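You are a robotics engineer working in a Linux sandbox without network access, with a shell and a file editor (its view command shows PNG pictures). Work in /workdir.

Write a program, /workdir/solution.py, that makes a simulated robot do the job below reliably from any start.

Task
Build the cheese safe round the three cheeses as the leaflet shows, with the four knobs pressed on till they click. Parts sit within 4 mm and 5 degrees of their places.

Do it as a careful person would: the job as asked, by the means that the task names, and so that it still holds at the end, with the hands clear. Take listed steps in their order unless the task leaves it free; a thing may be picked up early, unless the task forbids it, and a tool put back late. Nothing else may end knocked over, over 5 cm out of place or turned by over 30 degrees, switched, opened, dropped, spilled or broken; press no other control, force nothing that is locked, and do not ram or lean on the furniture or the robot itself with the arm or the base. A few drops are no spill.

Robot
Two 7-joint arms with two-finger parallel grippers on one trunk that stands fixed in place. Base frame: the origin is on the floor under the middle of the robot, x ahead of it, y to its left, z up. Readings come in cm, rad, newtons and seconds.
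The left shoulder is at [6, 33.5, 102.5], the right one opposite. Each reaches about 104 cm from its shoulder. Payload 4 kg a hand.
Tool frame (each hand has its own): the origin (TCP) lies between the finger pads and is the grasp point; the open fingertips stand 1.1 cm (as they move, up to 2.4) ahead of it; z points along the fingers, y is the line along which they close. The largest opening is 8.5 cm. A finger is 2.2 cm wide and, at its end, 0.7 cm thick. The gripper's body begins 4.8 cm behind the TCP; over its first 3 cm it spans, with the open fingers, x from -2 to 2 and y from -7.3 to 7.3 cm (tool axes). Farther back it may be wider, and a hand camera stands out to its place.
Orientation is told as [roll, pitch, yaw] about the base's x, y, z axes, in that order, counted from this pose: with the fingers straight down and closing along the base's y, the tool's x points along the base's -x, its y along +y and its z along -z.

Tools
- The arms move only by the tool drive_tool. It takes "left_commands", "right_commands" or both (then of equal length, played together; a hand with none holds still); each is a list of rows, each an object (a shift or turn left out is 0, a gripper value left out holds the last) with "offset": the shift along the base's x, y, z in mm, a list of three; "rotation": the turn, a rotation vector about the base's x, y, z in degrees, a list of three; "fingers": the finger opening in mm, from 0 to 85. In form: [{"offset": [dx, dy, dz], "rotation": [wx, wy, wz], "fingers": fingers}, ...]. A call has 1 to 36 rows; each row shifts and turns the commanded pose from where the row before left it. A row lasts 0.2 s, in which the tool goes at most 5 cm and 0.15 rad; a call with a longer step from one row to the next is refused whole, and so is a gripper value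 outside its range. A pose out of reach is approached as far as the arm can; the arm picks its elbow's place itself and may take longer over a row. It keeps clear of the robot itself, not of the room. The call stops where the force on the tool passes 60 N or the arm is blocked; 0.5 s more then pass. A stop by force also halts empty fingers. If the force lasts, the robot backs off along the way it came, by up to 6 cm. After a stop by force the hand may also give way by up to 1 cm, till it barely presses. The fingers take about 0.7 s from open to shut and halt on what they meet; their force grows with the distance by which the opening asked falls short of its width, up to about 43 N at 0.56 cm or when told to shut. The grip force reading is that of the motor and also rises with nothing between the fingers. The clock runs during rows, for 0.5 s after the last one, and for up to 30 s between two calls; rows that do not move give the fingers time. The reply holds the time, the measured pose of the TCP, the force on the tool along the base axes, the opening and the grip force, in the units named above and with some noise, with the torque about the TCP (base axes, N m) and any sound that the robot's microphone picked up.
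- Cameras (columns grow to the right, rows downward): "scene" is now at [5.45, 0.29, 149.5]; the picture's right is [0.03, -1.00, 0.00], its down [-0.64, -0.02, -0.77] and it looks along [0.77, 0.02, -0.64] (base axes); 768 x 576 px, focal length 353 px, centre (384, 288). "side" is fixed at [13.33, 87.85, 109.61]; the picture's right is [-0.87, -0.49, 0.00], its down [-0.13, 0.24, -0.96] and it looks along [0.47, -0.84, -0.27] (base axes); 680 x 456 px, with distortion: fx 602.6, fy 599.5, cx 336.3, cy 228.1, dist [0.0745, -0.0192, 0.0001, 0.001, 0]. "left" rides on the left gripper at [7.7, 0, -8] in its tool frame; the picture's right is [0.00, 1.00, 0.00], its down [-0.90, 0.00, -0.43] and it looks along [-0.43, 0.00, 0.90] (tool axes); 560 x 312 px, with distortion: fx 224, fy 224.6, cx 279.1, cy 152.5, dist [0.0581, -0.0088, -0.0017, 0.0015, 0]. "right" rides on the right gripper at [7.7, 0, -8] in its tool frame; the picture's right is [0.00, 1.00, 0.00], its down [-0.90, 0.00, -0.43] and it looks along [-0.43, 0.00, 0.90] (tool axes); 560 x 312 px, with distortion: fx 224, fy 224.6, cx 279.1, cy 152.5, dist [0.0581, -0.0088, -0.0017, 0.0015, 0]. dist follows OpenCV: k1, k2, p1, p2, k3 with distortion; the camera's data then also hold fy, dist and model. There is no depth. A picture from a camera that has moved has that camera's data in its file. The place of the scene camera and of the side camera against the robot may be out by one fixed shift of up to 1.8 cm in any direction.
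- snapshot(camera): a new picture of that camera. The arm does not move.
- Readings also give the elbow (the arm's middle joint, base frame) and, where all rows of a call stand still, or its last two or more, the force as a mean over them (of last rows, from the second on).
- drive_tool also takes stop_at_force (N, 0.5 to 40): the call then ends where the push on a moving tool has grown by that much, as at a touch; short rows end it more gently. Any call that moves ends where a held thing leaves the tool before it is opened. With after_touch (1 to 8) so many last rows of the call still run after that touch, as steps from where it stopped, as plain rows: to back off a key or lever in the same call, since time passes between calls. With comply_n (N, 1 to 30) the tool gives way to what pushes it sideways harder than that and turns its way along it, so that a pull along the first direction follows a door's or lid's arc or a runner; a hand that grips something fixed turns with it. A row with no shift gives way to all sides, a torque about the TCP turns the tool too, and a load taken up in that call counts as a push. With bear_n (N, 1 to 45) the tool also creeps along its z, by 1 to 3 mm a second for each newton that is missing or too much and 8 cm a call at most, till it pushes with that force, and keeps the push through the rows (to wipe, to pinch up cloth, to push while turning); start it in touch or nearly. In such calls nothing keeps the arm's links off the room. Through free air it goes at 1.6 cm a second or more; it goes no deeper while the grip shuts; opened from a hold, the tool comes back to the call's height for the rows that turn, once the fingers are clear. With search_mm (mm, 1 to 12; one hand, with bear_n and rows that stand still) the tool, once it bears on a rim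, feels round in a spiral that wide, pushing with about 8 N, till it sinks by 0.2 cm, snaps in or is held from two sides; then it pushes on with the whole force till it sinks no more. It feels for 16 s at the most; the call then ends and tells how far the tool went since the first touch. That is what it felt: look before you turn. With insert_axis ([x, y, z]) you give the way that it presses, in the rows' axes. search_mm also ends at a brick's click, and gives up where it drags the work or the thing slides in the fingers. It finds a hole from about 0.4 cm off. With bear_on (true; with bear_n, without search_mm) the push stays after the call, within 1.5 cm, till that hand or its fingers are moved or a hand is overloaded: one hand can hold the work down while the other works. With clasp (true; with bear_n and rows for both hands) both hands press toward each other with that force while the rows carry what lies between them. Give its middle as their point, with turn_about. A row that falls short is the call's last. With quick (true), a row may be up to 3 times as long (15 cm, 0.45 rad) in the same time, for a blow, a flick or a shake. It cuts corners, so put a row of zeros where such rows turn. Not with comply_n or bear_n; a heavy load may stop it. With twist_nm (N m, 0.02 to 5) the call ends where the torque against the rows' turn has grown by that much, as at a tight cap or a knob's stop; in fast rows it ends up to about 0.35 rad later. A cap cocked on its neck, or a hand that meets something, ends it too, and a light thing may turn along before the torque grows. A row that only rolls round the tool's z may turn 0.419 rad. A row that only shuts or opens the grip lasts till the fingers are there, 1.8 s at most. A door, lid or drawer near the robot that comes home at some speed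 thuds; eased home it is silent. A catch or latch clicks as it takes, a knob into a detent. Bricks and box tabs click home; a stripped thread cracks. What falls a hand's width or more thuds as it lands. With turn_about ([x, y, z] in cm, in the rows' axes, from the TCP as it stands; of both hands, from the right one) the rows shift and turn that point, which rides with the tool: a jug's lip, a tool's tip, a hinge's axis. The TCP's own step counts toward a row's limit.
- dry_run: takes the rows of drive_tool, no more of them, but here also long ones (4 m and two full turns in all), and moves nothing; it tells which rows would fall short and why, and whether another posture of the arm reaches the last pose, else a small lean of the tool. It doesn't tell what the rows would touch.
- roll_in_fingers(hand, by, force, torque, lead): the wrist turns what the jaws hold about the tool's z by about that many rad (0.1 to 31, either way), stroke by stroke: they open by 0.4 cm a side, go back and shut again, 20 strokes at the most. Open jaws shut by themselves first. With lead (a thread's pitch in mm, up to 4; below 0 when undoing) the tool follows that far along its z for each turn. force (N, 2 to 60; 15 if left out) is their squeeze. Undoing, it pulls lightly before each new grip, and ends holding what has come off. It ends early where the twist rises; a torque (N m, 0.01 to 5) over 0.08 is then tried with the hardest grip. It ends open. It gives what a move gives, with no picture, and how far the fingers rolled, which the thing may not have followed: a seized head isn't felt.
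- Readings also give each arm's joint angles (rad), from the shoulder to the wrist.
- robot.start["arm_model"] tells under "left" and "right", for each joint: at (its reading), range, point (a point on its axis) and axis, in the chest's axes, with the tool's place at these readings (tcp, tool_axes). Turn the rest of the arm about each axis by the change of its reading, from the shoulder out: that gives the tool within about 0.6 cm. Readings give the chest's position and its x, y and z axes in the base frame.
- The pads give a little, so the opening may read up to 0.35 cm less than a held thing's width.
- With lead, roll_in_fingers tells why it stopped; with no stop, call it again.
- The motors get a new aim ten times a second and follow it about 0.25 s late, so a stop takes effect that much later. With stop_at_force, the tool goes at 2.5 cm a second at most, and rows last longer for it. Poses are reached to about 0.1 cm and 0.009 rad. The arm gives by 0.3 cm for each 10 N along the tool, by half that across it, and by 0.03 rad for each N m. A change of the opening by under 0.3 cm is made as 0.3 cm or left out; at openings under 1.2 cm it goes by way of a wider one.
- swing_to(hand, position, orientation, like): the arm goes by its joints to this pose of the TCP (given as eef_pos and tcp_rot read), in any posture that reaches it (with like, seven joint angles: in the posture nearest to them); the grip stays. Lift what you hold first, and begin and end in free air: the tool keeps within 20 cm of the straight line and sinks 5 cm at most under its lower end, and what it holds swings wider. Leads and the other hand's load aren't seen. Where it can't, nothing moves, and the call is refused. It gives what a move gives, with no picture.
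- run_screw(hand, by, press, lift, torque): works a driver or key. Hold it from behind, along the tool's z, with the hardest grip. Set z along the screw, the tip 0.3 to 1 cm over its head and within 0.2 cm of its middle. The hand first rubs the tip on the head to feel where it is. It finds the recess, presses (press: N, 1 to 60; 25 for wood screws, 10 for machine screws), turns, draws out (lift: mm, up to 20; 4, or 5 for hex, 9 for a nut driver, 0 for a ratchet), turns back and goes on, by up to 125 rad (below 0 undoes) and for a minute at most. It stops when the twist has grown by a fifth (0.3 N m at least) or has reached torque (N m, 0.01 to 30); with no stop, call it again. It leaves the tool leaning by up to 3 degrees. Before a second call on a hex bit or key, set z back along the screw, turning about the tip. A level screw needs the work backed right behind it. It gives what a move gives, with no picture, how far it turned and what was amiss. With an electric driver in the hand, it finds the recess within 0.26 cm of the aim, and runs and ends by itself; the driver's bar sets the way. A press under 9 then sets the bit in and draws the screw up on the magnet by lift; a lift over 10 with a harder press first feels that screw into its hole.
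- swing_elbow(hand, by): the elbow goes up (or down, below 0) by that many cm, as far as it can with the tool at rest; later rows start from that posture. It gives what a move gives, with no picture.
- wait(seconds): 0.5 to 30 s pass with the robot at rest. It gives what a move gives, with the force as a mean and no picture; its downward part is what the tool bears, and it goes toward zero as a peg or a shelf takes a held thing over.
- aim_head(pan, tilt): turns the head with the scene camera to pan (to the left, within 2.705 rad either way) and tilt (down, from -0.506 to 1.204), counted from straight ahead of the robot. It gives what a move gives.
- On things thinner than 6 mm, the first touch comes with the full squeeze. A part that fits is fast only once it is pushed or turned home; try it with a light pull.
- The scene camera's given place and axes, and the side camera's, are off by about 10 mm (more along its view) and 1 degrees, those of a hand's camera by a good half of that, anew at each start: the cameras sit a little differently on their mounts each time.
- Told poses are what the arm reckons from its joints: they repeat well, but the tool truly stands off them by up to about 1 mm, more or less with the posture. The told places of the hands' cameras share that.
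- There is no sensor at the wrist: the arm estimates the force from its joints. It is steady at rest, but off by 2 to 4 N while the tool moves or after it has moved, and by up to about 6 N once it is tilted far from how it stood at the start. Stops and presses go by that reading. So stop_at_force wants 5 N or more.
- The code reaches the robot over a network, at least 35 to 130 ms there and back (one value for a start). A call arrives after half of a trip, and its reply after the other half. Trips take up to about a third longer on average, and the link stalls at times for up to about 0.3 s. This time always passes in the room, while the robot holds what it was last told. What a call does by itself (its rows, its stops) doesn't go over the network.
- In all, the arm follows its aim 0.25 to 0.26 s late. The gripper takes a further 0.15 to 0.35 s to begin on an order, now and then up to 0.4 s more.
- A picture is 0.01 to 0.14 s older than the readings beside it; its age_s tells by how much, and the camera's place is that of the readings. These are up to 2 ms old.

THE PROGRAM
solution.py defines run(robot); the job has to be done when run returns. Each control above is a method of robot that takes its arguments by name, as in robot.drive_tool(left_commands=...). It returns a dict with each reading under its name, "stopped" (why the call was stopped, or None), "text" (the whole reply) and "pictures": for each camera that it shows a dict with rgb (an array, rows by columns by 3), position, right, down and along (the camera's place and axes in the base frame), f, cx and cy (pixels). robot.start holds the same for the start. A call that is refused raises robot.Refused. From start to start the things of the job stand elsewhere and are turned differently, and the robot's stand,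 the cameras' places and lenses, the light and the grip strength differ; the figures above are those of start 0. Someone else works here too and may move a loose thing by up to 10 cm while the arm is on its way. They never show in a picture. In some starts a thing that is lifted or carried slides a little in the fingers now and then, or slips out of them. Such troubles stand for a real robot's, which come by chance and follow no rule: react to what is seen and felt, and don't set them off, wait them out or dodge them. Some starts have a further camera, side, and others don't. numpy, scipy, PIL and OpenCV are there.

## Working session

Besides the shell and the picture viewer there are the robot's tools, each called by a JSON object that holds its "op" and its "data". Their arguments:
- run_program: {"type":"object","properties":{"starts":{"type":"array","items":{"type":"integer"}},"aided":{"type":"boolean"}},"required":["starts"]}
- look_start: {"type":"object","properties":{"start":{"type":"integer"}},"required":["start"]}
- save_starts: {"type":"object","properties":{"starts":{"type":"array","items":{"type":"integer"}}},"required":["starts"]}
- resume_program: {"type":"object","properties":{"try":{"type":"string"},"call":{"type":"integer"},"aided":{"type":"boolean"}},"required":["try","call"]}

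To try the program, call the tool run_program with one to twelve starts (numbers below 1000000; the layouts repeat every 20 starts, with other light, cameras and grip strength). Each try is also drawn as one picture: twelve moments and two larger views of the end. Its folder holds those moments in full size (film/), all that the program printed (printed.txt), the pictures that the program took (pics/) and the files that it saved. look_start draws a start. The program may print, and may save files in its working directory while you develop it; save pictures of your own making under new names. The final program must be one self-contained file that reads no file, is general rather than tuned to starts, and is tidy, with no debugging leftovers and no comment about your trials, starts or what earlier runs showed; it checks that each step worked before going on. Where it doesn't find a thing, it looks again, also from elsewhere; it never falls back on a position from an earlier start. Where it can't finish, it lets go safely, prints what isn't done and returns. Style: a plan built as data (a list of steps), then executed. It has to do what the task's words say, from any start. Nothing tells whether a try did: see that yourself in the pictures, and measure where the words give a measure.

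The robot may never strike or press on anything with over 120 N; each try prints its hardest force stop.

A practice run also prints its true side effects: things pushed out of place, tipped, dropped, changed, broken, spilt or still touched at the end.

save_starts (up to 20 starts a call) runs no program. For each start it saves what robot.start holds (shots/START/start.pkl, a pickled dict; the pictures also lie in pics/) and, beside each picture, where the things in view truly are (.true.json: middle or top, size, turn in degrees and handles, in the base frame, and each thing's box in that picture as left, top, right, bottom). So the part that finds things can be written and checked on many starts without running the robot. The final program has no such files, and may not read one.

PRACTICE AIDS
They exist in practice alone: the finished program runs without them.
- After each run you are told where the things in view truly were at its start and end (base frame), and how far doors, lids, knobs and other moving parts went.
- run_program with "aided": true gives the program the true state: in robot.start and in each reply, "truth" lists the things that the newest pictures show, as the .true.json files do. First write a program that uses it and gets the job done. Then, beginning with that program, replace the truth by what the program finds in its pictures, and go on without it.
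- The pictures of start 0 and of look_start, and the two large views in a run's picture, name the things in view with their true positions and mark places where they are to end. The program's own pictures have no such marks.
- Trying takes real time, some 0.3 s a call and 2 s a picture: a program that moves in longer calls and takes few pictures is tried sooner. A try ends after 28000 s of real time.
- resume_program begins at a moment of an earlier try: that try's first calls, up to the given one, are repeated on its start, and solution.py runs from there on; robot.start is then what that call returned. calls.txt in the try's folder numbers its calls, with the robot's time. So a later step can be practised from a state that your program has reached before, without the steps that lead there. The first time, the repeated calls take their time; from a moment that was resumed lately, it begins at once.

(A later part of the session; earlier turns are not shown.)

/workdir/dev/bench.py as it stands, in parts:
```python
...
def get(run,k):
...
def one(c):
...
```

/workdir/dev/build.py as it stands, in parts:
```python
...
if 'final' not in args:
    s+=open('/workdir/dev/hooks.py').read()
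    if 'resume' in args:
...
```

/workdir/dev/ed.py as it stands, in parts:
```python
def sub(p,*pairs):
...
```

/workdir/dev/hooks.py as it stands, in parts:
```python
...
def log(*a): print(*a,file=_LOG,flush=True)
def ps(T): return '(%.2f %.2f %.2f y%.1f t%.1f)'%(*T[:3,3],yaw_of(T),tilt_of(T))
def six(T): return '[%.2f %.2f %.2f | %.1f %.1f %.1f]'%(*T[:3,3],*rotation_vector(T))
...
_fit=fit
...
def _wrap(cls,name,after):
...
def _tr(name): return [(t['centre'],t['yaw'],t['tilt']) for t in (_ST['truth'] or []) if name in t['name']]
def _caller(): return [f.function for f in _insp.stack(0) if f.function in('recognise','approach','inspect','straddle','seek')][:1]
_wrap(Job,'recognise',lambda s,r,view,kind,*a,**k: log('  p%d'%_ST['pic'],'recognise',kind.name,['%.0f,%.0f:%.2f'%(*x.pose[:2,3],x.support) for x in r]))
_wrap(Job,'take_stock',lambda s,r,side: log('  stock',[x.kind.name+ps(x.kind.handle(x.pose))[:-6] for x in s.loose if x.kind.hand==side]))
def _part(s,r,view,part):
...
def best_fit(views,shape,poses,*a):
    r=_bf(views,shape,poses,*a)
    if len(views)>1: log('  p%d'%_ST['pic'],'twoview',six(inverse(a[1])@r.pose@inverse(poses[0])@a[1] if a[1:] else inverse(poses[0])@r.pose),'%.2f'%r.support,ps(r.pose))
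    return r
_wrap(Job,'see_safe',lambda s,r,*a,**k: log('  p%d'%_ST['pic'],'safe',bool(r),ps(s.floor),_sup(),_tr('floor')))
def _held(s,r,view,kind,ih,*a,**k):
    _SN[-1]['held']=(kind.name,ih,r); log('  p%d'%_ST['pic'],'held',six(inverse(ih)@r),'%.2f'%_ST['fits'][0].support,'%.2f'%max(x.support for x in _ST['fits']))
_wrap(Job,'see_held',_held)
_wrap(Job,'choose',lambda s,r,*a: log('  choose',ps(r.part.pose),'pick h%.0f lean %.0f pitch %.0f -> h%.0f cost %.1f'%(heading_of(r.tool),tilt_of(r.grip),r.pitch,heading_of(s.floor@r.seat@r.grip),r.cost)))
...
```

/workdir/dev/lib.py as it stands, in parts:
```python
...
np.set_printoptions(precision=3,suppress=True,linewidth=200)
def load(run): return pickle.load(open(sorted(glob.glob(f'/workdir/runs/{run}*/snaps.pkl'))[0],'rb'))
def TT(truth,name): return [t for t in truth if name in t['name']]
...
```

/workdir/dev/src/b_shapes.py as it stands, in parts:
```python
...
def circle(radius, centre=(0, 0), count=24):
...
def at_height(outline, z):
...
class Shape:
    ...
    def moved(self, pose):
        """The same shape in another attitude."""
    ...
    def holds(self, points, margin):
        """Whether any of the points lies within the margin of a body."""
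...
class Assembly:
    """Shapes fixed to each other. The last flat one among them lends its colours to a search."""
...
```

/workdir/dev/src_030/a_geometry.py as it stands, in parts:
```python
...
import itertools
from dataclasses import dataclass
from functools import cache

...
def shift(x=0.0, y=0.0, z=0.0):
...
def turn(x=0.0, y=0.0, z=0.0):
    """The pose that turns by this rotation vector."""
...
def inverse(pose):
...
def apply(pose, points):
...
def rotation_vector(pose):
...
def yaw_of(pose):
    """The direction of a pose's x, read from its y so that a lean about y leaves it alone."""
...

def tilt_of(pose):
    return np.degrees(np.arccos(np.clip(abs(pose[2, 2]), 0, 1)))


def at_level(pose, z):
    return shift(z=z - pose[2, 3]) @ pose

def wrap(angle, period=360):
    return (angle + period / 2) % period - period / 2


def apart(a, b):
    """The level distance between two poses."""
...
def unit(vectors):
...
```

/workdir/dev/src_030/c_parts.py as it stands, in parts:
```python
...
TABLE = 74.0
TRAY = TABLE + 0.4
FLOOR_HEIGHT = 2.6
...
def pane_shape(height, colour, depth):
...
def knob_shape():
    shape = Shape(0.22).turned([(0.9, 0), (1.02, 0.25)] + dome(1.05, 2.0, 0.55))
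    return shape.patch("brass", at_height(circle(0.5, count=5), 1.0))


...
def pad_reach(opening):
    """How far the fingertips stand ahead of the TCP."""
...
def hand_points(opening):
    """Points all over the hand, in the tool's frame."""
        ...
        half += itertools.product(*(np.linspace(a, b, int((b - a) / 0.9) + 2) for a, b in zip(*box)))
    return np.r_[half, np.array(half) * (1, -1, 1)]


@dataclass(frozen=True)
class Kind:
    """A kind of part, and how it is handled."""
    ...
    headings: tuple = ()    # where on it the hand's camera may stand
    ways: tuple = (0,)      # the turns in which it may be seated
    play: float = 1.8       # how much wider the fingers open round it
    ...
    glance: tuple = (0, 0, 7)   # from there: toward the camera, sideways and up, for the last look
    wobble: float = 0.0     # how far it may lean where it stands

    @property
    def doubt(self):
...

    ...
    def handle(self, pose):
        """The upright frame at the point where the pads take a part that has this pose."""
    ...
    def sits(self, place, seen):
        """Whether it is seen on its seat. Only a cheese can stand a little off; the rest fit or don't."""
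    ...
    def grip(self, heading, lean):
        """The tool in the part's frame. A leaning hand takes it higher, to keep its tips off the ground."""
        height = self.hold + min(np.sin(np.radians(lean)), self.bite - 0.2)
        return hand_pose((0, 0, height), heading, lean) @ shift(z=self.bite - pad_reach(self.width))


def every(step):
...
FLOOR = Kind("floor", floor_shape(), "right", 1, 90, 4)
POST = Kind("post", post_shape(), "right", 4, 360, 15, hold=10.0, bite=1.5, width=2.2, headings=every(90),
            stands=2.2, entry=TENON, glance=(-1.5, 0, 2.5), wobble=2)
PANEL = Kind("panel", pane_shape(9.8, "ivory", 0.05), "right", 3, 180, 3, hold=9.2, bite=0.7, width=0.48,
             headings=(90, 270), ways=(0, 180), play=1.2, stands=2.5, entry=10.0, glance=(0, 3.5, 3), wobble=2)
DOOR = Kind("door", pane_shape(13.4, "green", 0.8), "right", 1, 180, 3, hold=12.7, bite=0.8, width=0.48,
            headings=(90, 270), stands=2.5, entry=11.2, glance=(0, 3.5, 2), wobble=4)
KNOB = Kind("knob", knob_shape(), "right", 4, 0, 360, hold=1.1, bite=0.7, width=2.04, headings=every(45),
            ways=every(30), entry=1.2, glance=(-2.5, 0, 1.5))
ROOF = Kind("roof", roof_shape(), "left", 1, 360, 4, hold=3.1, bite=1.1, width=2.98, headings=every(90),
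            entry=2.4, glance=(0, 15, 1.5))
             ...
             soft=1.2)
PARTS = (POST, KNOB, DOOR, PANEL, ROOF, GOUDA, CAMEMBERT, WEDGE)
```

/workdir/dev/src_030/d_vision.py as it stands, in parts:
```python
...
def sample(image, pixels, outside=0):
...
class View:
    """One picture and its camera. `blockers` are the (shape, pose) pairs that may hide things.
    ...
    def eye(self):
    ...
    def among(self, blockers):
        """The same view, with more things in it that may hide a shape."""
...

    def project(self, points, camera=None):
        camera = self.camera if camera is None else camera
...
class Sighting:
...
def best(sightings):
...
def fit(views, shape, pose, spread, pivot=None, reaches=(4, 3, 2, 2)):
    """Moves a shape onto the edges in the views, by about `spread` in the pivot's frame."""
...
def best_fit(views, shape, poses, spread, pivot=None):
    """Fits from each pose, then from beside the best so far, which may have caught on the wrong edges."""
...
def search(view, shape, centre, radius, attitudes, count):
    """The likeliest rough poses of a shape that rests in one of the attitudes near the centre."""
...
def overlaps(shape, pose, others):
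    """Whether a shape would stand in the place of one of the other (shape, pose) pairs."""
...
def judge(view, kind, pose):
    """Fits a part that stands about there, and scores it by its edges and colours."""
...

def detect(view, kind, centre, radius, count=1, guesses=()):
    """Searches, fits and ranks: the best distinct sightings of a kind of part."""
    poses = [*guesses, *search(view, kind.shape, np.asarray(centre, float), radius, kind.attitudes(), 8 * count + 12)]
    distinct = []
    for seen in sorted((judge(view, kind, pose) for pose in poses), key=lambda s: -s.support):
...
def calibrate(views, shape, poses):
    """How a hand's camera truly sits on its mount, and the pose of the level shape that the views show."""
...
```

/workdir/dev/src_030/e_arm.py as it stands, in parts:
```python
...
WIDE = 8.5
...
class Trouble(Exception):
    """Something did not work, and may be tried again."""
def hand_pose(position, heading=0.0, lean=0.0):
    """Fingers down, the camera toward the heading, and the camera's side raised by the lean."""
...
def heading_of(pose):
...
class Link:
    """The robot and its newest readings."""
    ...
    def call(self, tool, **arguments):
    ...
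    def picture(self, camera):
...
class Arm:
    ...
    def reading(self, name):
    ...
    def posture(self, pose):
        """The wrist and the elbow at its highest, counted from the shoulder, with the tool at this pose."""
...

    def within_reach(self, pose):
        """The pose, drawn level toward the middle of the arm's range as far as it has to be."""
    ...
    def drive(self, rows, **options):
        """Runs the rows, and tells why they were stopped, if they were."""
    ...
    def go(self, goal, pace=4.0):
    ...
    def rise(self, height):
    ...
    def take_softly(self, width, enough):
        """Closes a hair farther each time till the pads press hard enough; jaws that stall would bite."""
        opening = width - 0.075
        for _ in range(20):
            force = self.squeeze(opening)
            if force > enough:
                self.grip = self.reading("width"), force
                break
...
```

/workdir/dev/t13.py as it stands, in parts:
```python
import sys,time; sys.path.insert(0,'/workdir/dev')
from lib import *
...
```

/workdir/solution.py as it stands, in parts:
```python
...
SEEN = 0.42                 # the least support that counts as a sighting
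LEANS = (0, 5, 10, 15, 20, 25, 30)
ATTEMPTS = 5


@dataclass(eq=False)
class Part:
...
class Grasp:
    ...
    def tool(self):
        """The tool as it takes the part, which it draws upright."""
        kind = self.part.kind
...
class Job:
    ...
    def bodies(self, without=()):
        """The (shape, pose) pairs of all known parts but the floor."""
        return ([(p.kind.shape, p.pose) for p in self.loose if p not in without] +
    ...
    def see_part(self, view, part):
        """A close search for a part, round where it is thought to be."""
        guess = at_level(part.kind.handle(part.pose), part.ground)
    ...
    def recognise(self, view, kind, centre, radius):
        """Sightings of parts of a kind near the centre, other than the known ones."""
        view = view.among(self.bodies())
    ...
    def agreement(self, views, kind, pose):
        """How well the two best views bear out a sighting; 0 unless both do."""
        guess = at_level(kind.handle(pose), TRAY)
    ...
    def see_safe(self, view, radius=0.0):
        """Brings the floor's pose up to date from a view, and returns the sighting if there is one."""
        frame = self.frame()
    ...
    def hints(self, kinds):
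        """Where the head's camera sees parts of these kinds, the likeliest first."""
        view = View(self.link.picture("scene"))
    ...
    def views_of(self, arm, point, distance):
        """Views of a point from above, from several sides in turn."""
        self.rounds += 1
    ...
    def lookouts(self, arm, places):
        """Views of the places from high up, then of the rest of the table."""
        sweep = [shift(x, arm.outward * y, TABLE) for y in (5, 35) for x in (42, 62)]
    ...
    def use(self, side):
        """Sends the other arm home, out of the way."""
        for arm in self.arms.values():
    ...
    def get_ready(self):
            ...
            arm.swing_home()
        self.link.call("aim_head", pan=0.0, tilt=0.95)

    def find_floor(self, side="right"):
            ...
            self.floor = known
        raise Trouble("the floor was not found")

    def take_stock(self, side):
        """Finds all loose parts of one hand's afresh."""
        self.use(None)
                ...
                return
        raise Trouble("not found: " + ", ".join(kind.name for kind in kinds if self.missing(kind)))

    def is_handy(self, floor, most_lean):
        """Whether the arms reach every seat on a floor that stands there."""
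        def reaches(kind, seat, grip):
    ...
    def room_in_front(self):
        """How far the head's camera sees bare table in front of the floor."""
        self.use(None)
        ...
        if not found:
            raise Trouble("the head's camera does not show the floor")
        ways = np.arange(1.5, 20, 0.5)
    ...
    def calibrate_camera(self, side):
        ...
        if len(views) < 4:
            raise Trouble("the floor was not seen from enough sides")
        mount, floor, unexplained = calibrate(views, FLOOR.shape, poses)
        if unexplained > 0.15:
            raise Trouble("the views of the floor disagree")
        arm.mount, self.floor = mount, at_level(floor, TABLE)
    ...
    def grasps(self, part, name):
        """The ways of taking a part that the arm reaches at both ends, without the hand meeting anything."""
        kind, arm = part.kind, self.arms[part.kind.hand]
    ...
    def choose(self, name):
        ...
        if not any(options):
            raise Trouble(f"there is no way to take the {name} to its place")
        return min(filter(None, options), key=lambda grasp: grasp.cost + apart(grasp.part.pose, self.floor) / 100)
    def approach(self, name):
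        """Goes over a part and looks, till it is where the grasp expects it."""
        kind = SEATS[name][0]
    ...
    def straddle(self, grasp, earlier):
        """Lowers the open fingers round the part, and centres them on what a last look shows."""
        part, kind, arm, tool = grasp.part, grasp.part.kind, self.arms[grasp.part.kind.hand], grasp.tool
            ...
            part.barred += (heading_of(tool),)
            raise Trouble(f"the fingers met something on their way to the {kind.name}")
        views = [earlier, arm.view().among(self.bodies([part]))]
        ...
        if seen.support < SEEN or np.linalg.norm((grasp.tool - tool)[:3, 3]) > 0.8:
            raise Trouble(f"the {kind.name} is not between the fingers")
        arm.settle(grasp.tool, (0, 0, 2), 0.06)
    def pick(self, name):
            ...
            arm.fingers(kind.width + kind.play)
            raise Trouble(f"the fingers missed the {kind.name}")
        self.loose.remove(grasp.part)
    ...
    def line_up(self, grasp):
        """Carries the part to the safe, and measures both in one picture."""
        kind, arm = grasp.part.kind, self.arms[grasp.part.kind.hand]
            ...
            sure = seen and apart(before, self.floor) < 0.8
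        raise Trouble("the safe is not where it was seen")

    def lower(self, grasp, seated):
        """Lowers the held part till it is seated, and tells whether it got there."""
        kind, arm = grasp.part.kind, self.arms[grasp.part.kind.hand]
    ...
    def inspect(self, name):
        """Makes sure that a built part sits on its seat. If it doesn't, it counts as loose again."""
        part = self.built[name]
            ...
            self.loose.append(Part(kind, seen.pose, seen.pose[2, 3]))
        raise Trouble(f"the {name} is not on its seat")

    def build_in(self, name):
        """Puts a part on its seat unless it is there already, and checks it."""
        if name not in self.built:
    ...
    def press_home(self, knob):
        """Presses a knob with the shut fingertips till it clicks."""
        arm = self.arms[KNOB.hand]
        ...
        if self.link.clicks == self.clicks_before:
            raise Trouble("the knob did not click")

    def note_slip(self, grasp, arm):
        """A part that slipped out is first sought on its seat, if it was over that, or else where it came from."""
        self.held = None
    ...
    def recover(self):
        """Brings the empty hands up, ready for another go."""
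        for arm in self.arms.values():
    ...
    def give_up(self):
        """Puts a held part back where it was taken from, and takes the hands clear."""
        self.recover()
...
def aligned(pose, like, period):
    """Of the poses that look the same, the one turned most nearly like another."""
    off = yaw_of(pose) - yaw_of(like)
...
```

```bash
cd /workdir && python3 - <<'E'
import sys; sys.path.insert(0,'dev')
from ed import sub
sub('src/a_geometry.py',('from dataclasses import dataclass\n','from dataclasses import dataclass, replace\n'),
('''def wrap(angle''','''def lean_of(pose):
    """How far a pose's x is raised."""
    return np.degrees(np.arctan2(pose[2, 0], abs(pose[2, 2])))


def wrap(angle'''),
('''def tilt_of(pose):
    return np.degrees(np.arccos(np.clip(abs(pose[2, 2]), 0, 1)))


''',''))
sub('src/c_parts.py',
('[(0.9, 0), (1.02, 0.25)] + dome','[(0.92, 0), (1.03, 0.2)] + dome'),
('''    return np.r_[half, np.array(half) * (1, -1, 1)]''','''    wrist = [at_height(circle(4.7), z) for z in np.arange(-13, -32, -1.5)]
    return np.concatenate([half, np.array(half) * (1, -1, 1), *wrist])'''),
('''    ways: tuple = (0,) ''','''    leans: tuple = LEANS    # how far the hand may raise its camera's side
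    ways: tuple = (0,) '''),
('''    wobble: float = 0.0     # how far it may lean where it stands
''','''    wobble: float = 0.0     # how far it may lean where it stands
    fallen: bool = False    # whether this is how it lies after a fall
'''),
('''@dataclass(frozen=True)
class Kind:''','''LEANS = (0, 5, 10, 15, 20, 25, 30)


@dataclass(frozen=True)
class Kind:'''),
('min(np.sin(np.radians(lean)), self.bite - 0.2)','min(np.sin(np.radians(abs(lean))), self.bite - 0.2)'),
('''PARTS = (POST''','''UPTURNED_KNOB = replace(KNOB, shape=KNOB.shape.moved(shift(z=2) @ turn(y=180)), hold=1.05, leans=(-30, 0, 42),
                        fallen=True)
LYING_KNOB = replace(UPTURNED_KNOB, shape=KNOB.shape.moved(shift(-1, 0, 1.05) @ turn(y=90)), period=360, yaw_step=20,
                     headings=every(90))
PARTS = (POST'''))
sub('src/d_vision.py',
('''    def project(self, points''','''    def from_hand(self):
        """The same view in the frame of the tool that carries the camera."""
        view, (fingers, tool) = copy.copy(self), self.fingers[0]
        view.camera = inverse(tool) @ self.camera
        view.fingers = view.blockers = [(fingers, np.eye(4))]
        return view

    def project(self, points'''))
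sub('src/e_arm.py',
('''            if force > enough:
''','''            if force > enough * (1 - 0.02 * attempt):
'''),
('''        opening = width - 0.075
        for _ in range(20):''','''        opening = width - 0.075
        for attempt in range(20):'''))
E
cat > dev/src/f_job.py <<'E'

# ---------------------------------------------------------------- keeping track of things

CLEAR = TABLE + 17.5        # nothing of the job stands higher
SEEN = 0.42                 # the least support that counts as a sighting of a part
SAFE_SEEN = 0.55            # and of the safe, which many straight edges resemble


def aligned(pose, like, period):
    """Of the poses that look the same, the one turned most nearly like another."""
    off = yaw_of(pose) - yaw_of(like)
    return pose @ turn(z=(wrap(off, period) if period else 0) - off)


@dataclass(eq=False)
class Part:
    kind: Kind
    pose: np.ndarray        # in the base frame while it is loose, in the floor's once it is built in
    ground: float = TRAY    # the height of what it stands on while it is loose
    barred: tuple = ()      # headings at which the fingers met something beside it
    unsure: bool = False    # whether it may be lying otherwise than its kind says


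class Workplace:
    """The arms, and what their cameras have shown of the safe and the parts."""

    def __init__(self, robot):
        self.link = Link(robot)
        self.arms = {side: Arm(self.link, side) for side in ("left", "right")}
        self.floor = None
        self.loose = []
        self.built = {}         # by the name of the seat
        self.knob_fell = False
        self.rounds = 0         # of looking, so that each is from other sides than the last

    def bodies(self, without=()):
        """The (shape, pose) pairs of all known parts but the floor."""
        return ([(p.kind.shape, p.pose) for p in self.loose if p not in without] +
                [(p.kind.shape, self.floor @ p.pose) for p in self.built.values() if p not in without])

    def missing(self, kind):
        return kind.count - sum(p.kind.name == kind.name for p in [*self.loose, *self.built.values()])

    def is_free(self, tool, opening, margin, without=()):
        """Whether the hand can be there without meeting a part or the trays."""
        points = apply(tool, hand_points(opening))
        return points[:, 2].min() > TRAY and not any(
            shape.holds(apply(inverse(pose), points), margin)
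            for shape, pose in self.bodies(without) if apart(pose, tool) < 30)

    def use(self, side):
        """Sends the other arm home, out of the way."""
        for arm in self.arms.values():
            if arm.side != side and apart(arm.pose, arm.home) > 2:
                arm.travel(arm.home, CLEAR + 5)
        return self.arms.get(side)

    # ---- in one view

    def see_part(self, view, part):
        """A close search for a part, round where it is thought to be."""
        guess = at_level(part.kind.handle(part.pose), part.ground)
        radius, attitudes = 1.8, [turn(z=yaw_of(guess))] if part.kind.fallen else part.kind.attitudes()
        found = detect(view, part.kind, guess[:3, 3], radius, 1, [guess], attitudes)
        return [Sighting(aligned(seen.pose, guess, part.kind.period), seen.support)
                for seen in found if seen.support > SEEN]

    def recognise(self, view, kind, centre, radius):
        """Sightings of parts of a kind near the centre, other than the known ones."""
        view = view.among(self.bodies())
        return [seen for rough in detect(view, kind, (*centre[:2], TRAY), radius, kind.count) if rough.support > 0.3
                for seen in self.see_part(view, Part(kind, rough.pose))]

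    def see_safe(self, view, radius=0.0):
        """Brings the floor's pose up to date from a view, and returns the sighting if there is one."""
        frame = [p for p in self.built.values() if p.kind in (POST, ROOF)]
        shape = Assembly([(FLOOR.shape, np.eye(4))] + [(p.kind.shape, p.pose) for p in frame])
        view = view.among(self.bodies(frame))
        starts = [self.floor]
        for height in (0, -1.3, 1.3) if view.rough else (0,) if radius else ():
            starts += search(view, shape, self.floor[:3, 3] + (0, 0, height), radius,
                             FLOOR.attitudes(yaw_of(self.floor)), 5)
        seen = best_fit([view], shape, starts, [0.4, 0.4, 0.8 if view.rough else 0.03, 0, 0, 1.5])
        if seen.support > (SEEN if view.rough else SAFE_SEEN):
            self.floor = at_level(seen.pose, TABLE)
            return seen
        return None

    def hints(self, kinds):
        """Where the head's camera sees parts of these kinds, the likeliest first."""
        view = View(self.link.picture("scene"))
        found = [seen for kind in kinds
                 for seen in detect(view, kind, (60, 0, TABLE if kind is FLOOR else TRAY), 60, kind.count + 1)]
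        return [seen.pose for seen in sorted(found, key=lambda s: -s.support) if seen.support > 0.3]

    def room_in_front(self):
        """How far the head's camera sees bare table in front of the floor."""
        self.use(None)
        view = View(self.link.picture("scene"))
        found = detect(view, FLOOR, self.floor[:3, 3], 5)
        if not found:
            raise Trouble("the head's camera does not show the floor")
        ways = np.arange(1.5, 25, 0.5)
        strips = np.dstack(np.meshgrid(-9.5 - ways, np.linspace(-10, 10, 11), 0, indexing="ij"))
        tones = sample(view.tones, view.project(apply(aligned(found[0].pose, self.floor, FLOOR.period), strips)))
        warmth, light = tones[..., :2].sum(2), tones[..., 2] - np.median(tones[:4, :, 2])
        other = (warmth < 0.12) | (light < -0.6) | (warmth < np.median(warmth[:4]) - 0.14) & (light < -0.15)
        return min(ways[other.any(1)], default=ways[-1])

    # ---- from several sides

    def views_of(self, arm, point, distance, lowest=CLEAR + 2):
        """Views of a point from above, from several sides in turn."""
        self.rounds += 1
        for heading in np.array([-75, 0, 70]) + 15 * np.sin(2.0 * self.rounds):
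            pose = arm.looking_at(point, heading * arm.outward, 10, distance)
            pose = at_level(pose, max(pose[2, 3], lowest if self.is_free(pose, WIDE, 2) else CLEAR + 2))
            if arm.slack(pose) >= 0:
                arm.travel(pose, CLEAR + 3)
                yield arm.view()

    def lookouts(self, arm, places):
        """Views of the places from high up, then of the rest of the table."""
        sweep = [shift(x, arm.outward * y, TABLE) for y in (5, 35) for x in (42, 62)]
        visited = []
        for place in list(places) + sweep:
            if all(apart(place, other) > 12 for other in visited):
                visited.append(place)
                for view in self.views_of(arm, (*place[:2, 3], TRAY + 3), 31):
                    yield view, place

    def find_floor(self):
        self.use(None)
        for view, place in self.lookouts(self.arms["right"], self.hints([FLOOR]) if self.floor is None else [self.floor]):
            known, self.floor = self.floor, shift(*place[:3, 3]) if self.floor is None else self.floor
            if self.see_safe(view, 20):
                return
            self.floor = known
        raise Trouble("the floor was not found")

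    def calibrate_camera(self, side):
        arm = self.use(side)
        views, poses = [], []
        for heading, lean in ((-100, 0), (-50, 20), (0, 0), (10, 30), (60, -10), (110, 10)):
            middle = apply(self.floor, (0, 0, FLOOR_HEIGHT))
            arm.travel(arm.looking_at(middle, -heading * arm.outward, lean, 23), CLEAR + 1)
            view = arm.view()
            seen = self.see_safe(view, 12)
            if not seen:
                continue
            if apart(shift(*middle), self.floor) > 3:
                views, poses = [], []
            views.append(view)
            poses.append(fit([view], FLOOR.shape, seen.pose, [1, 1, 1, 1, 1, 2]).pose)
        if len(views) < 4:
            raise Trouble("the floor was not seen from enough sides")
        mount, floor, unexplained = calibrate(views, FLOOR.shape, poses)
        if unexplained > 0.15:
            raise Trouble("the views of the floor disagree")
        arm.mount, self.floor = mount, at_level(floor, TABLE)

    def agreement(self, views, kind, pose):
        """How well the two best views bear out a sighting; 0 unless both do."""
        guess = at_level(kind.handle(pose), TRAY)
        again = [judge(view.among(self.bodies()), kind, guess) for view in views]
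        supports = sorted(seen.support for seen in again if apart(kind.handle(seen.pose), guess) < 0.9)[-2:]
        return sum(supports) if len(supports) == 2 and supports[0] > SEEN else 0

    def take_stock(self, side, places=()):
        """Finds all loose parts of one hand's afresh."""
        self.use(None)
        self.loose = [p for p in self.loose if p.kind.hand != side]
        kinds = [kind for kind in PARTS if kind.hand == side and self.missing(kind)]
        hints = [pose for pose in self.hints(kinds) if apart(pose, self.floor) > 14]
        near = [pose[:3, 3] for pose in hints if apart(pose, hints[0]) < 28]
        middle = [shift(*(np.min(near, 0) + np.max(near, 0)) / 2)] if near else []
        views, poses = [], {kind.name: [] for kind in kinds}
        for view, place in self.lookouts(self.arms[side], [*places, *middle, *hints]):
            views.append(view)
            for kind in filter(self.missing, kinds):
                poses[kind.name] += [seen.pose for seen in self.recognise(view, kind, place[:3, 3], 24)]
                ranked = [Sighting(pose, self.agreement(views[-3:], kind, pose)) for pose in poses[kind.name]]
                for seen in sorted(ranked, key=lambda s: -s.support):
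                    if seen.support and self.missing(kind) and not overlaps(kind.shape, seen.pose, self.bodies()):
                        self.loose.append(Part(kind, seen.pose, unsure=kind is KNOB and self.knob_fell))
            if not any(self.missing(kind) for kind in kinds):
                return
        raise Trouble("not found: " + ", ".join(kind.name for kind in kinds if self.missing(kind)))

    def survey(self, knob):
        """Finds out from close by which way up a knob has come to rest. One that isn't there is forgotten."""
        arm, place = self.use(KNOB.hand), shift(*knob.pose[:2, 3], knob.ground)
        arm.fingers(WIDE)
        views = [view.among(self.bodies([knob])) for view in self.views_of(arm, apply(place, (0, 0, 1)), 17, TRAY)]
        likeliest = SEEN
        self.loose.remove(knob)
        for kind in (UPTURNED_KNOB, LYING_KNOB, KNOB):
            seen = best_fit(views, kind.shape, [place @ a for a in kind.attitudes()], kind.doubt * (1, 1, 2, 1, 1, 2))
            if seen.support + 0.03 * (kind is KNOB) > likeliest:
                likeliest, knob = seen.support, Part(kind, seen.pose, knob.ground)
        if likeliest > SEEN:
            self.loose.append(knob)


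# ---------------------------------------------------------------- building

TIP_UP = 72     # a fallen knob that is turned so far settles on its next face


@dataclass
class Grasp:
    name: str               # of the seat that the part is taken for
    part: Part
    grip: np.ndarray        # the tool in the part's frame
    seat: np.ndarray        # where the part is to go, in the floor's frame
    pitch: float = 0.0      # how far the hand leans off a thin part's plane to reach it
    cost: float = 0.0
    in_hand: np.ndarray = None  # the part in the tool's frame, once it is held
    as_taken: np.ndarray = None

    @property
    def kind(self):
        return self.part.kind

    @property
    def tool(self):
        """The tool as it takes the part, which it draws upright."""
        return self.kind.handle(self.part.pose) @ turn(y=self.pitch) @ shift(z=-self.kind.hold) @ self.grip

    def seen_in(self, views):
        """The held part's pose in the tool's frame, as the views show it; it may have slid or swung."""
        kind, turns = self.kind, self.kind.period > 0
        pads = shift(z=pad_reach(kind.width) - kind.bite)
        down = -views[-1].fingers[0][1][2, :3]
        drops = (0,) if kind.soft else np.arange(0, kind.reach_over - 0.3, 0.35)
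        slid = [shift(*drop * down) @ shift(way) @ self.as_taken for drop in drops for way in (0, 0.4, -0.4, 0.8, -0.8)]
        swung = [pads @ turn(y=angle) @ inverse(pads) @ self.in_hand for angle in kind.swings]
        spread = [0.2, 0.04, 0 if kind.soft else 0.12, 0.3, 1.0 * turns, 0.3 * turns]
        views = [view.from_hand() for view in views]
        still, *others = [fit(views, kind.shape, pose, spread, pads) for pose in [self.in_hand] + slid + swung]
        seen = best(others) if best(others).support > still.support + 0.05 else still
        return seen.pose if seen.support > 0.3 else self.in_hand

    def has_moved_to(self, in_hand):
        return np.linalg.norm((in_hand - self.in_hand)[:3, 3]) > 0.35


class Job(Workplace):
    def __init__(self, robot):
        super().__init__(robot)
        self.held = None        # a grasp
        self.vacant = {}        # by kind: where the last part of it stood
        self.clicks_before = 0  # as the newest part came to the safe

    def get_ready(self):
        for arm in sorted(self.arms.values(), key=lambda arm: -arm.outward * arm.pose[1, 3]):
            arm.rise(arm.home[2, 3] - 3)
            arm.fingers(WIDE)
            arm.swing_home()
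        self.link.call("aim_head", pan=0.0, tilt=0.95)

    # ---- bringing the floor within reach

    def is_handy(self, floor, most_lean):
        """Whether the arms reach every seat on a floor that stands there."""
        def reaches(kind, seat, grip):
            low, arm = floor @ seat @ grip, self.arms[kind.hand]
            return min(arm.slack(low), arm.slack(at_level(low, CLEAR - 1.5 + grip[2, 3]))) >= 1

        return all(any(reaches(kind, seat, kind.grip(heading, lean))
                       for lean in LEANS if lean <= most_lean for heading in kind.headings)
                   for kind, seat in SEATS.values())

    def draw_floor_near(self):
        """Slides the bare floor toward the robot as long as the arms can't work over it and there is room."""
        for _ in range(4):
            if self.built or self.is_handy(self.floor, 20):
                return
            ways = np.arange(0, self.room_in_front() - 2, 0.5)
            if len(ways) < 3:
                return
            self.pull_floor(next((way for way in ways if self.is_handy(self.floor @ shift(-way), 15)), ways[-1]))

    def pull_floor(self, way):
        """Pulls with two fingertips behind the floor, if it is still there, and looks where it has got to."""
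        arm, start = self.arms["right"], self.floor
        tips = [start @ hand_pose((11.3, 0, 1.3), 0, lean) @ shift(z=-pad_reach(WIDE)) for lean in range(15, 50, 5)]
        behind = next((pose for pose in tips if arm.slack(shift(z=4) @ pose) > 0), tips[-1])
        arm.fingers(WIDE)
        arm.travel(shift(z=4) @ behind, CLEAR)
        if not arm.feel([behind], 12, 0.5):
            arm.feel([start @ shift(-way - 0.9) @ inverse(start) @ behind], 25, 0.5)
        arm.go(start @ shift(0.6, 0, 4) @ inverse(start) @ arm.pose)
        self.floor = start @ shift(-way)
        arm.travel(arm.looking_at(self.floor[:3, 3], 0, 10, 28), CLEAR)
        if not self.see_safe(arm.view(), 12):
            self.find_floor()

    # ---- taking a part

    def carry_height(self, grip):
        """The least height of the tool at which a part clears all others."""
        tallest = max([TABLE + 15] + [pose[2, 3] + shape.height for shape, pose in self.bodies()])
        return tallest + 0.8 + grip[2, 3]

    def reach(self, grasp, leaving):
        """The arm's slack on the way down to where a grasp leaves its part."""
        arm = self.arms[grasp.kind.hand]
        return min(arm.slack(leaving), arm.slack(at_level(leaving, max(leaving[2, 3], self.carry_height(grasp.grip)))))

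    def destinations(self, part, name):
        """Where a part may be left, and at what cost. A fallen one is tipped up in a vacant place, or just moved there."""
        if not part.kind.fallen:
            return [(SEATS[name][1] @ turn(z=way), 0) for way in part.kind.ways]
        spot = inverse(self.floor) @ at_level(self.vacant[KNOB], TRAY)
        return [(spot @ turn(z=way) @ shift(z=1.1 + tip / 300) @ turn(y=-tip) @ shift(z=-part.kind.hold), 0 if tip else 30)
                for way in part.kind.ways for tip in (TIP_UP, 0)]

    def grasps(self, part, name):
        """The ways of taking a part that the arm reaches at both ends, without the hand meeting anything."""
        kind, arm = part.kind, self.arms[part.kind.hand]
        options = []
        for heading, lean, pitch, (seat, cost) in itertools.product(kind.headings, kind.leans, kind.pitches,
                                                                    self.destinations(part, name)):
            grasp = Grasp(name, part, kind.grip(heading, lean), seat, pitch)
            taking, leaving = grasp.tool, self.floor @ seat @ grasp.grip
            slack = min(arm.slack(taking), arm.slack(shift(z=max(kind.stands, 3)) @ taking), self.reach(grasp, leaving))
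            if slack >= 0:
                grasp.cost = (cost + abs(lean) / 5 + abs(pitch) + 2 * max(0, 2 - slack)
                              + abs(heading_of(leaving) - heading_of(taking)) / 400
                              + 5 * max(0, arm.sticks_out(taking), arm.sticks_out(leaving))
                              + sum((6 + 30 * kind.fallen) * np.cos(np.radians(heading_of(taking) - barred)) ** 2
                                    for barred in part.barred))
                options.append((grasp, taking, leaving))
        for margin, penalty in ((0.4, 0), (0.15, 3)):
            for grasp, taking, leaving in sorted(options, key=lambda option: option[0].cost):
                if (self.is_free(taking, kind.width + kind.play, margin, [part])
                        and self.is_free(leaving, kind.width + 0.8, margin, [part])):
                    grasp.cost += penalty
                    yield grasp

    def choose(self, name):
        options = [next(self.grasps(part, name), None) for part in self.loose if part.kind.name == SEATS[name][0].name]
        if not any(options):
            raise Trouble(f"there is no way to take the {name} to its place")
        return min(filter(None, options), key=lambda grasp: grasp.cost + apart(grasp.part.pose, self.floor) / 100)

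    def approach(self, name):
        """Goes over a part and looks, till it is where the grasp expects it."""
        sought = SEATS[name][0]
        arm = self.use(sought.hand)
        for _ in range(6):
            if self.missing(sought):
                self.take_stock(sought.hand, [self.vacant[sought]] if sought in self.vacant else [])
            for knob in [part for part in self.loose if part.unsure]:
                self.survey(knob)
            if self.missing(sought):
                continue
            grasp = self.choose(name)
            part, kind, expected = grasp.part, grasp.kind, grasp.tool
            arm.fingers(kind.width + kind.play)
            arm.travel(arm.within_reach(shift(z=kind.reach_over + 4.5) @ expected), CLEAR + 2)
            view = arm.view().among(self.bodies([part]))
            found = self.see_part(view, part)
            if not found:
                self.loose.remove(part)
                self.vacant.setdefault(sought, part.pose)
                continue
            part.pose = found[0].pose
            if apart(expected, grasp.tool) < 1 and abs(wrap(heading_of(expected) - heading_of(grasp.tool))) < 10:
                return grasp, view
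        raise Trouble(f"the {sought.name} is not where it was seen")

    def straddle(self, grasp, earlier):
        """Lowers the open fingers round the part, and centres them on what a last look shows."""
        part, kind, arm, tool = grasp.part, grasp.kind, self.arms[grasp.kind.hand], grasp.tool
        over = shift(z=kind.reach_over + 0.6) @ tool
        arm.go(over)
        arm.settle(over, (0, 0, 2), 0.08)
        if arm.feel([tool], 12, 0.4):
            part.barred += (heading_of(tool),)
            raise Trouble(f"the fingers met something on their way to the {kind.name}")
        view, spread = arm.view().among(self.bodies([part])), kind.doubt * (0.6, 0.6, 2.5, 1, 1, 0.6)
        seen = best_fit([earlier, view], kind.shape, [part.pose], spread, kind.handle(part.pose))
        if min(seen.support, fit([view], kind.shape, seen.pose, spread / 3).support + 0.1) < SEEN:
            raise Trouble(f"the {kind.name} is not between the fingers")
        part.pose = seen.pose
        if np.linalg.norm((grasp.tool - tool)[:3, 3]) > 0.8:
            raise Trouble(f"the {kind.name} is not midway between the fingers")
        arm.settle(grasp.tool, (0, 0, 2), 0.06)

    def pick(self, name):
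        grasp, view = self.approach(name)
        kind, arm = grasp.kind, self.arms[grasp.kind.hand]
        self.straddle(grasp, view)
        if not (arm.take_softly(kind.width, kind.soft) if kind.soft else arm.take(kind.width)):
            arm.fingers(kind.width + kind.play)
            raise Trouble(f"the fingers missed the {kind.name}")
        self.loose.remove(grasp.part)
        self.held = grasp
        if grasp.part.ground == TRAY:
            self.vacant[kind] = grasp.part.pose
        off = apply(inverse(arm.pose), grasp.tool[:3, 3]) * (1, 0, 1)
        grasp.in_hand = grasp.as_taken = shift(*off) @ inverse(grasp.grip)
        arm.go(shift(z=max(kind.stands, 1)) @ arm.pose, 0.8)

    def fetch(self, name):
        """Ends with a part in the hand that can go on the seat as it is held."""
        kind = SEATS[name][0]
        for _ in range(8):
            grasp = self.held
            if grasp is None:
                self.draw_floor_near()
                if kind is ROOF:
                    self.measure_for(self.choose(name))
                self.pick(name)
            elif grasp.kind.fallen:
                self.put_down(grasp, self.floor @ grasp.seat, unsure=True)
            elif self.reach(grasp, self.floor @ grasp.seat @ inverse(grasp.in_hand)) < -1:
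                self.put_down(grasp, grasp.part.pose)
            else:
                return grasp
        raise Trouble(f"no {kind.name} could be taken up the right way")

    def measure_for(self, grasp):
        """Looks at the safe from where the hand will be, before it holds a part that hides the safe."""
        arm = self.use(grasp.kind.hand)
        arm.fingers(WIDE)
        for _ in range(3):
            before = self.floor
            arm.travel(arm.within_reach(shift(z=5) @ before @ grasp.seat @ grasp.grip), CLEAR + 3)
            if self.see_safe(arm.view(), 12) and apart(before, self.floor) < 1:
                return
        raise Trouble("the safe is not where it was seen")

    # ---- seating it

    def look_past(self, grasp):
        """A view past the held part, which is measured in it.

        A slide is believed only if it shows against a second background too. Then the hand has moved for that.
        """
        arm = self.arms[grasp.kind.hand]
        views = [arm.view()]
        in_hand = grasp.seen_in(views)
        if grasp.has_moved_to(in_hand):
            height = max(arm.pose[2, 3], self.carry_height(inverse(in_hand)))
            aside = shift(*-3 * unit(arm.pose[:3, 0] * (1, 1, 0))) @ at_level(arm.pose, height)
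            arm.travel(arm.within_reach(aside), height)
            views.append(arm.view())
            in_hand = grasp.seen_in(views)
        grasp.in_hand = in_hand
        return views[-1].among([(grasp.kind.shape, arm.pose @ in_hand)])

    def carry(self, grasp, goal):
        """Up with room to spare, as the part may slide down in the fingers, across and down."""
        self.arms[grasp.kind.hand].travel(goal, self.carry_height(inverse(grasp.in_hand)) + 2.2)

    def line_up(self, grasp):
        """Carries the part to the safe, and measures both in one picture."""
        kind, arm = grasp.kind, self.arms[grasp.kind.hand]
        toward, sideways, up = kind.glance
        sure = apart(arm.pose @ grasp.in_hand, self.floor @ grasp.seat) < 1
        for radius in (0, 0, 3, 14, 14, 14):
            entry = shift(z=kind.entry) @ self.floor @ grasp.seat @ inverse(grasp.in_hand)
            if self.reach(grasp, entry) < -1:
                raise Trouble(f"the seat of the {grasp.name} is out of reach")
            stands = [shift(*apply(turn(z=heading_of(entry)), (toward, side * sideways, up))) @ entry for side in (1, -1)]
            stand = min(stands, key=lambda pose: apart(pose, shift(*arm.shoulder)))
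            height = self.carry_height(inverse(grasp.in_hand))
            low = stand[2, 3] < height - 2
            stand = arm.within_reach(stand if sure and low else at_level(stand, max(height, stand[2, 3])))
            self.carry(grasp, stand)
            before, view = self.floor, self.look_past(grasp)
            steady = self.see_safe(view, radius) and apart(before, self.floor) < 0.8
            if kind is ROOF and apart(before, self.floor) < 0.5:
                self.floor = before
            if steady and (sure or not low) and arm.pose[2, 3] < stand[2, 3] + 2:
                return
            sure = steady
        raise Trouble("the safe is not where it was seen")

    def sink(self, arm, goal, pace):
        """Feels its way down, on past stops that prove to be nothing, and tells how far it fell short."""
        for _ in range(3):
            before = arm.pose[2, 3]
            if not arm.feel([goal], 8, pace) or arm.pose[2, 3] < goal[2, 3] + 0.3 or before - arm.pose[2, 3] < 0.1:
                break
        return arm.pose[2, 3] - goal[2, 3]

    def lower(self, grasp, seated):
        """Lowers the held part till it is seated, and tells whether it got there."""
        kind, arm = grasp.kind, self.arms[grasp.kind.hand]
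        over = shift(z=kind.entry + (0.9 if kind.swings else 0.5)) @ seated
        arm.go(at_level(over, max(arm.pose[2, 3], over[2, 3])))
        arm.go(over, 1.5)
        arm.settle(over, grasp.in_hand[:3, 3])
        entered = not kind.entry or self.sink(arm, shift(z=kind.entry - (2 if kind.swings else 0.7)) @ seated, 0.1) < 0.4
        if entered and kind.swings:
            entered = abs(rotation_vector(grasp.seen_in([arm.view()]) @ inverse(grasp.in_hand))[1]) < 5
        if entered and self.sink(arm, shift(z=-0.1) @ seated, 0.3 if kind.swings else 0.15) < 0.4 + kind.entry / 5:
            return True
        arm.go(at_level(arm.pose, over[2, 3] + (2 if kind.swings else 0.5)), 1)
        return False

    def put_in(self, grasp):
        """Tries the seat, and a little to each side. What needs no holder is taken anew after that."""
        misses = [(0, 0), (0, 0), *circle(0.12, count=4)] if grasp.kind is not ROOF else [(0, 0)]
        for miss in misses:
            self.line_up(grasp)
            if self.lower(grasp, shift(*miss) @ self.floor @ grasp.seat @ inverse(grasp.in_hand)):
                return
        if not grasp.kind.stands and grasp.part.ground == TRAY:
            self.put_down(grasp, grasp.part.pose, unsure=grasp.kind is KNOB)
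        raise Trouble(f"the {grasp.kind.name} would not go in")

    def put_down(self, grasp, place, unsure=False):
        """Leaves the held part loose on its tray, in its holder if it has one."""
        arm, tool = self.arms[grasp.kind.hand], place @ inverse(grasp.in_hand)
        over = shift(z=grasp.kind.stands + 1.5) @ tool
        self.carry(grasp, over)
        for miss in [(0, 0), *circle(0.12, count=4)]:
            arm.settle(shift(*miss) @ over, grasp.in_hand[:3, 3])
            if self.sink(arm, shift(*miss, -0.05) @ tool, 0.15) < 1:
                break
            arm.go(over, 1)
        else:
            self.sink(arm, tool, 0.15)
        self.let_go(grasp)
        foot = place if not grasp.kind.fallen else shift(*apply(place, (0, 0, grasp.kind.hold))[:2], TRAY)
        self.loose.append(Part(grasp.kind, foot, grasp.part.ground, unsure=unsure))

    def let_go(self, grasp):
        kind, arm = grasp.kind, self.arms[grasp.kind.hand]
        self.held = None
        arm.fingers(kind.width + 0.8)
        arm.go(shift(z=kind.reach_over + 1) @ arm.pose, 1.5)

    def inspect(self, name):
        """Makes sure that a built part sits on its seat. If it doesn't, it counts as loose again."""
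        part = self.built[name]
        kind, arm = part.kind, self.use(part.kind.hand)
        top = apply(self.floor @ part.pose, (0, 0, kind.shape.height))
        arm.go(arm.within_reach(at_level(arm.pose, max(arm.pose[2, 3] + 3, CLEAR + 2))))
        arm.fingers(WIDE)
        views = []
        for view in itertools.chain([arm.view()], self.views_of(arm, top, 22)):
            self.see_safe(view, 1) or self.see_safe(view, 14)
            place = self.floor @ part.pose
            views.append(view.among(self.bodies([part]) + [(FLOOR.shape, self.floor)]))
            found = self.see_part(views[-1], Part(kind, place, place[2, 3]))
            if found and kind.sits(place, found[0].pose):
                return
        del self.built[name]
        starts = [seen.pose for seen in found] + [shift(z=z) @ place for z in np.arange(0, kind.entry + 0.5, 0.5)]
        seen = best_fit(views, kind.shape, starts, kind.doubt * (1, 1, 3, 1, 1, 1))
        if seen.support > SEEN:
            self.loose.append(Part(kind, seen.pose, seen.pose[2, 3]))
        self.knob_fell |= kind is KNOB
        raise Trouble(f"the {name} is not on its seat")

    def build_in(self, name):
        """Puts a part on its seat unless it is there already, and checks it."""
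        if name not in self.built:
            grasp = self.fetch(name)
            self.clicks_before = self.link.clicks
            self.put_in(grasp)
            self.built[name] = Part(grasp.kind, grasp.seat)
            self.let_go(grasp)
        self.inspect(name)

    def fasten(self, name):
        self.build_in(name)
        if self.link.clicks == self.clicks_before:
            self.press_home(self.built[name])
            self.inspect(name)

    def press_home(self, knob):
        """Presses a knob with the shut fingertips till it clicks."""
        arm = self.arms[KNOB.hand]
        top = apply(self.floor @ knob.pose, (0, 0, KNOB.shape.height))
        touches = [hand_pose(top, yaw_of(self.floor), lean) @ shift(z=-pad_reach(0)) for lean in LEANS]
        touch = next((pose for pose in touches if arm.slack(shift(z=3) @ pose) > 0.5), touches[-1])
        arm.travel(shift(z=3) @ touch, touch[2, 3] + 3)
        arm.fingers(0)
        arm.go(shift(z=0.6) @ touch, 1.5)
        arm.settle(shift(z=0.6) @ touch, (0, 0, pad_reach(0)), 0.08)
        rest = arm.reading("force")[2]
        for _ in range(25):
            drift = (touch - arm.pose)[:2, 3]
            arm.drive([{"offset": [*(3 * drift), -1.5]}] * 2)
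            too_far = arm.reading("force")[2] - rest > 38 or arm.pose[2, 3] < touch[2, 3] - 0.7
            if self.link.clicks > self.clicks_before or too_far:
                break
        for _ in range(25):
            if arm.pose[2, 3] > touch[2, 3] + 0.3:
                break
            drift = (touch - arm.pose)[:2, 3]
            arm.drive([{"offset": [*(2 * drift), 2.5]}] * 3)
        arm.rise(touch[2, 3] + 3)
        if self.link.clicks == self.clicks_before:
            raise Trouble("the knob did not click")

    # ---- after trouble

    def note_slip(self, grasp, arm):
        """A part that slipped out is first sought on its seat, if it was over that, or else where it came from."""
        self.held = None
        if apart(arm.pose @ grasp.in_hand, self.floor @ grasp.seat) < 1 and not grasp.kind.fallen:
            self.built[grasp.name] = Part(grasp.kind, grasp.seat)
        elif grasp.kind.name == KNOB.name:
            self.knob_fell = True
        else:
            self.loose.append(grasp.part)

    def recover(self):
        """Brings the empty hands up, ready for another go."""
        for arm in self.arms.values():
            if not arm.grip:
                if self.held and self.held.kind.hand == arm.side:
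                    self.note_slip(self.held, arm)
                arm.fingers(min(WIDE, arm.reading("width") + 0.4))
                arm.rise(CLEAR + 3)
                arm.fingers(WIDE)

    def give_up(self):
        """Puts a held part back where it was taken from, and takes the hands clear."""
        self.recover()
        if self.held:
            self.put_down(self.held, self.held.part.pose)
        self.use(None)
E
python3 - <<'E'
s=open('/workdir/dev/src_030/f_job.py').read()
tail=s[s.index('@dataclass(frozen=True)\nclass Step'):]
open('/workdir/dev/src/g_plan.py','w').write('\n# ---------------------------------------------------------------- the plan\n\nATTEMPTS = 6\n\n\n'+tail)
import sys; sys.path.insert(0,'/workdir/dev')
from ed import sub
sub('src/c_parts.py',
('''    ways: tuple = (0,) ''','''    pitches: tuple = (0,)   # how far it may lean sideways to reach a thin part
    swings: tuple = ()      # how far a wide part may have swung between the pads when a corner of it caught
    ways: tuple = (0,) '''),
('''PANEL = Kind("panel", pane_shape(9.8, "ivory", 0.05), "right", 3, 180, 3, hold=9.2, bite=0.7, width=0.48,
             headings=(90, 270), ways=(0, 180), play=1.2, stands=2.5, entry=10.0, glance=(0, 3.5, 3), wobble=2)
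DOOR = Kind("door", pane_shape(13.4, "green", 0.8), "right", 1, 180, 3, hold=12.7, bite=0.8, width=0.48,
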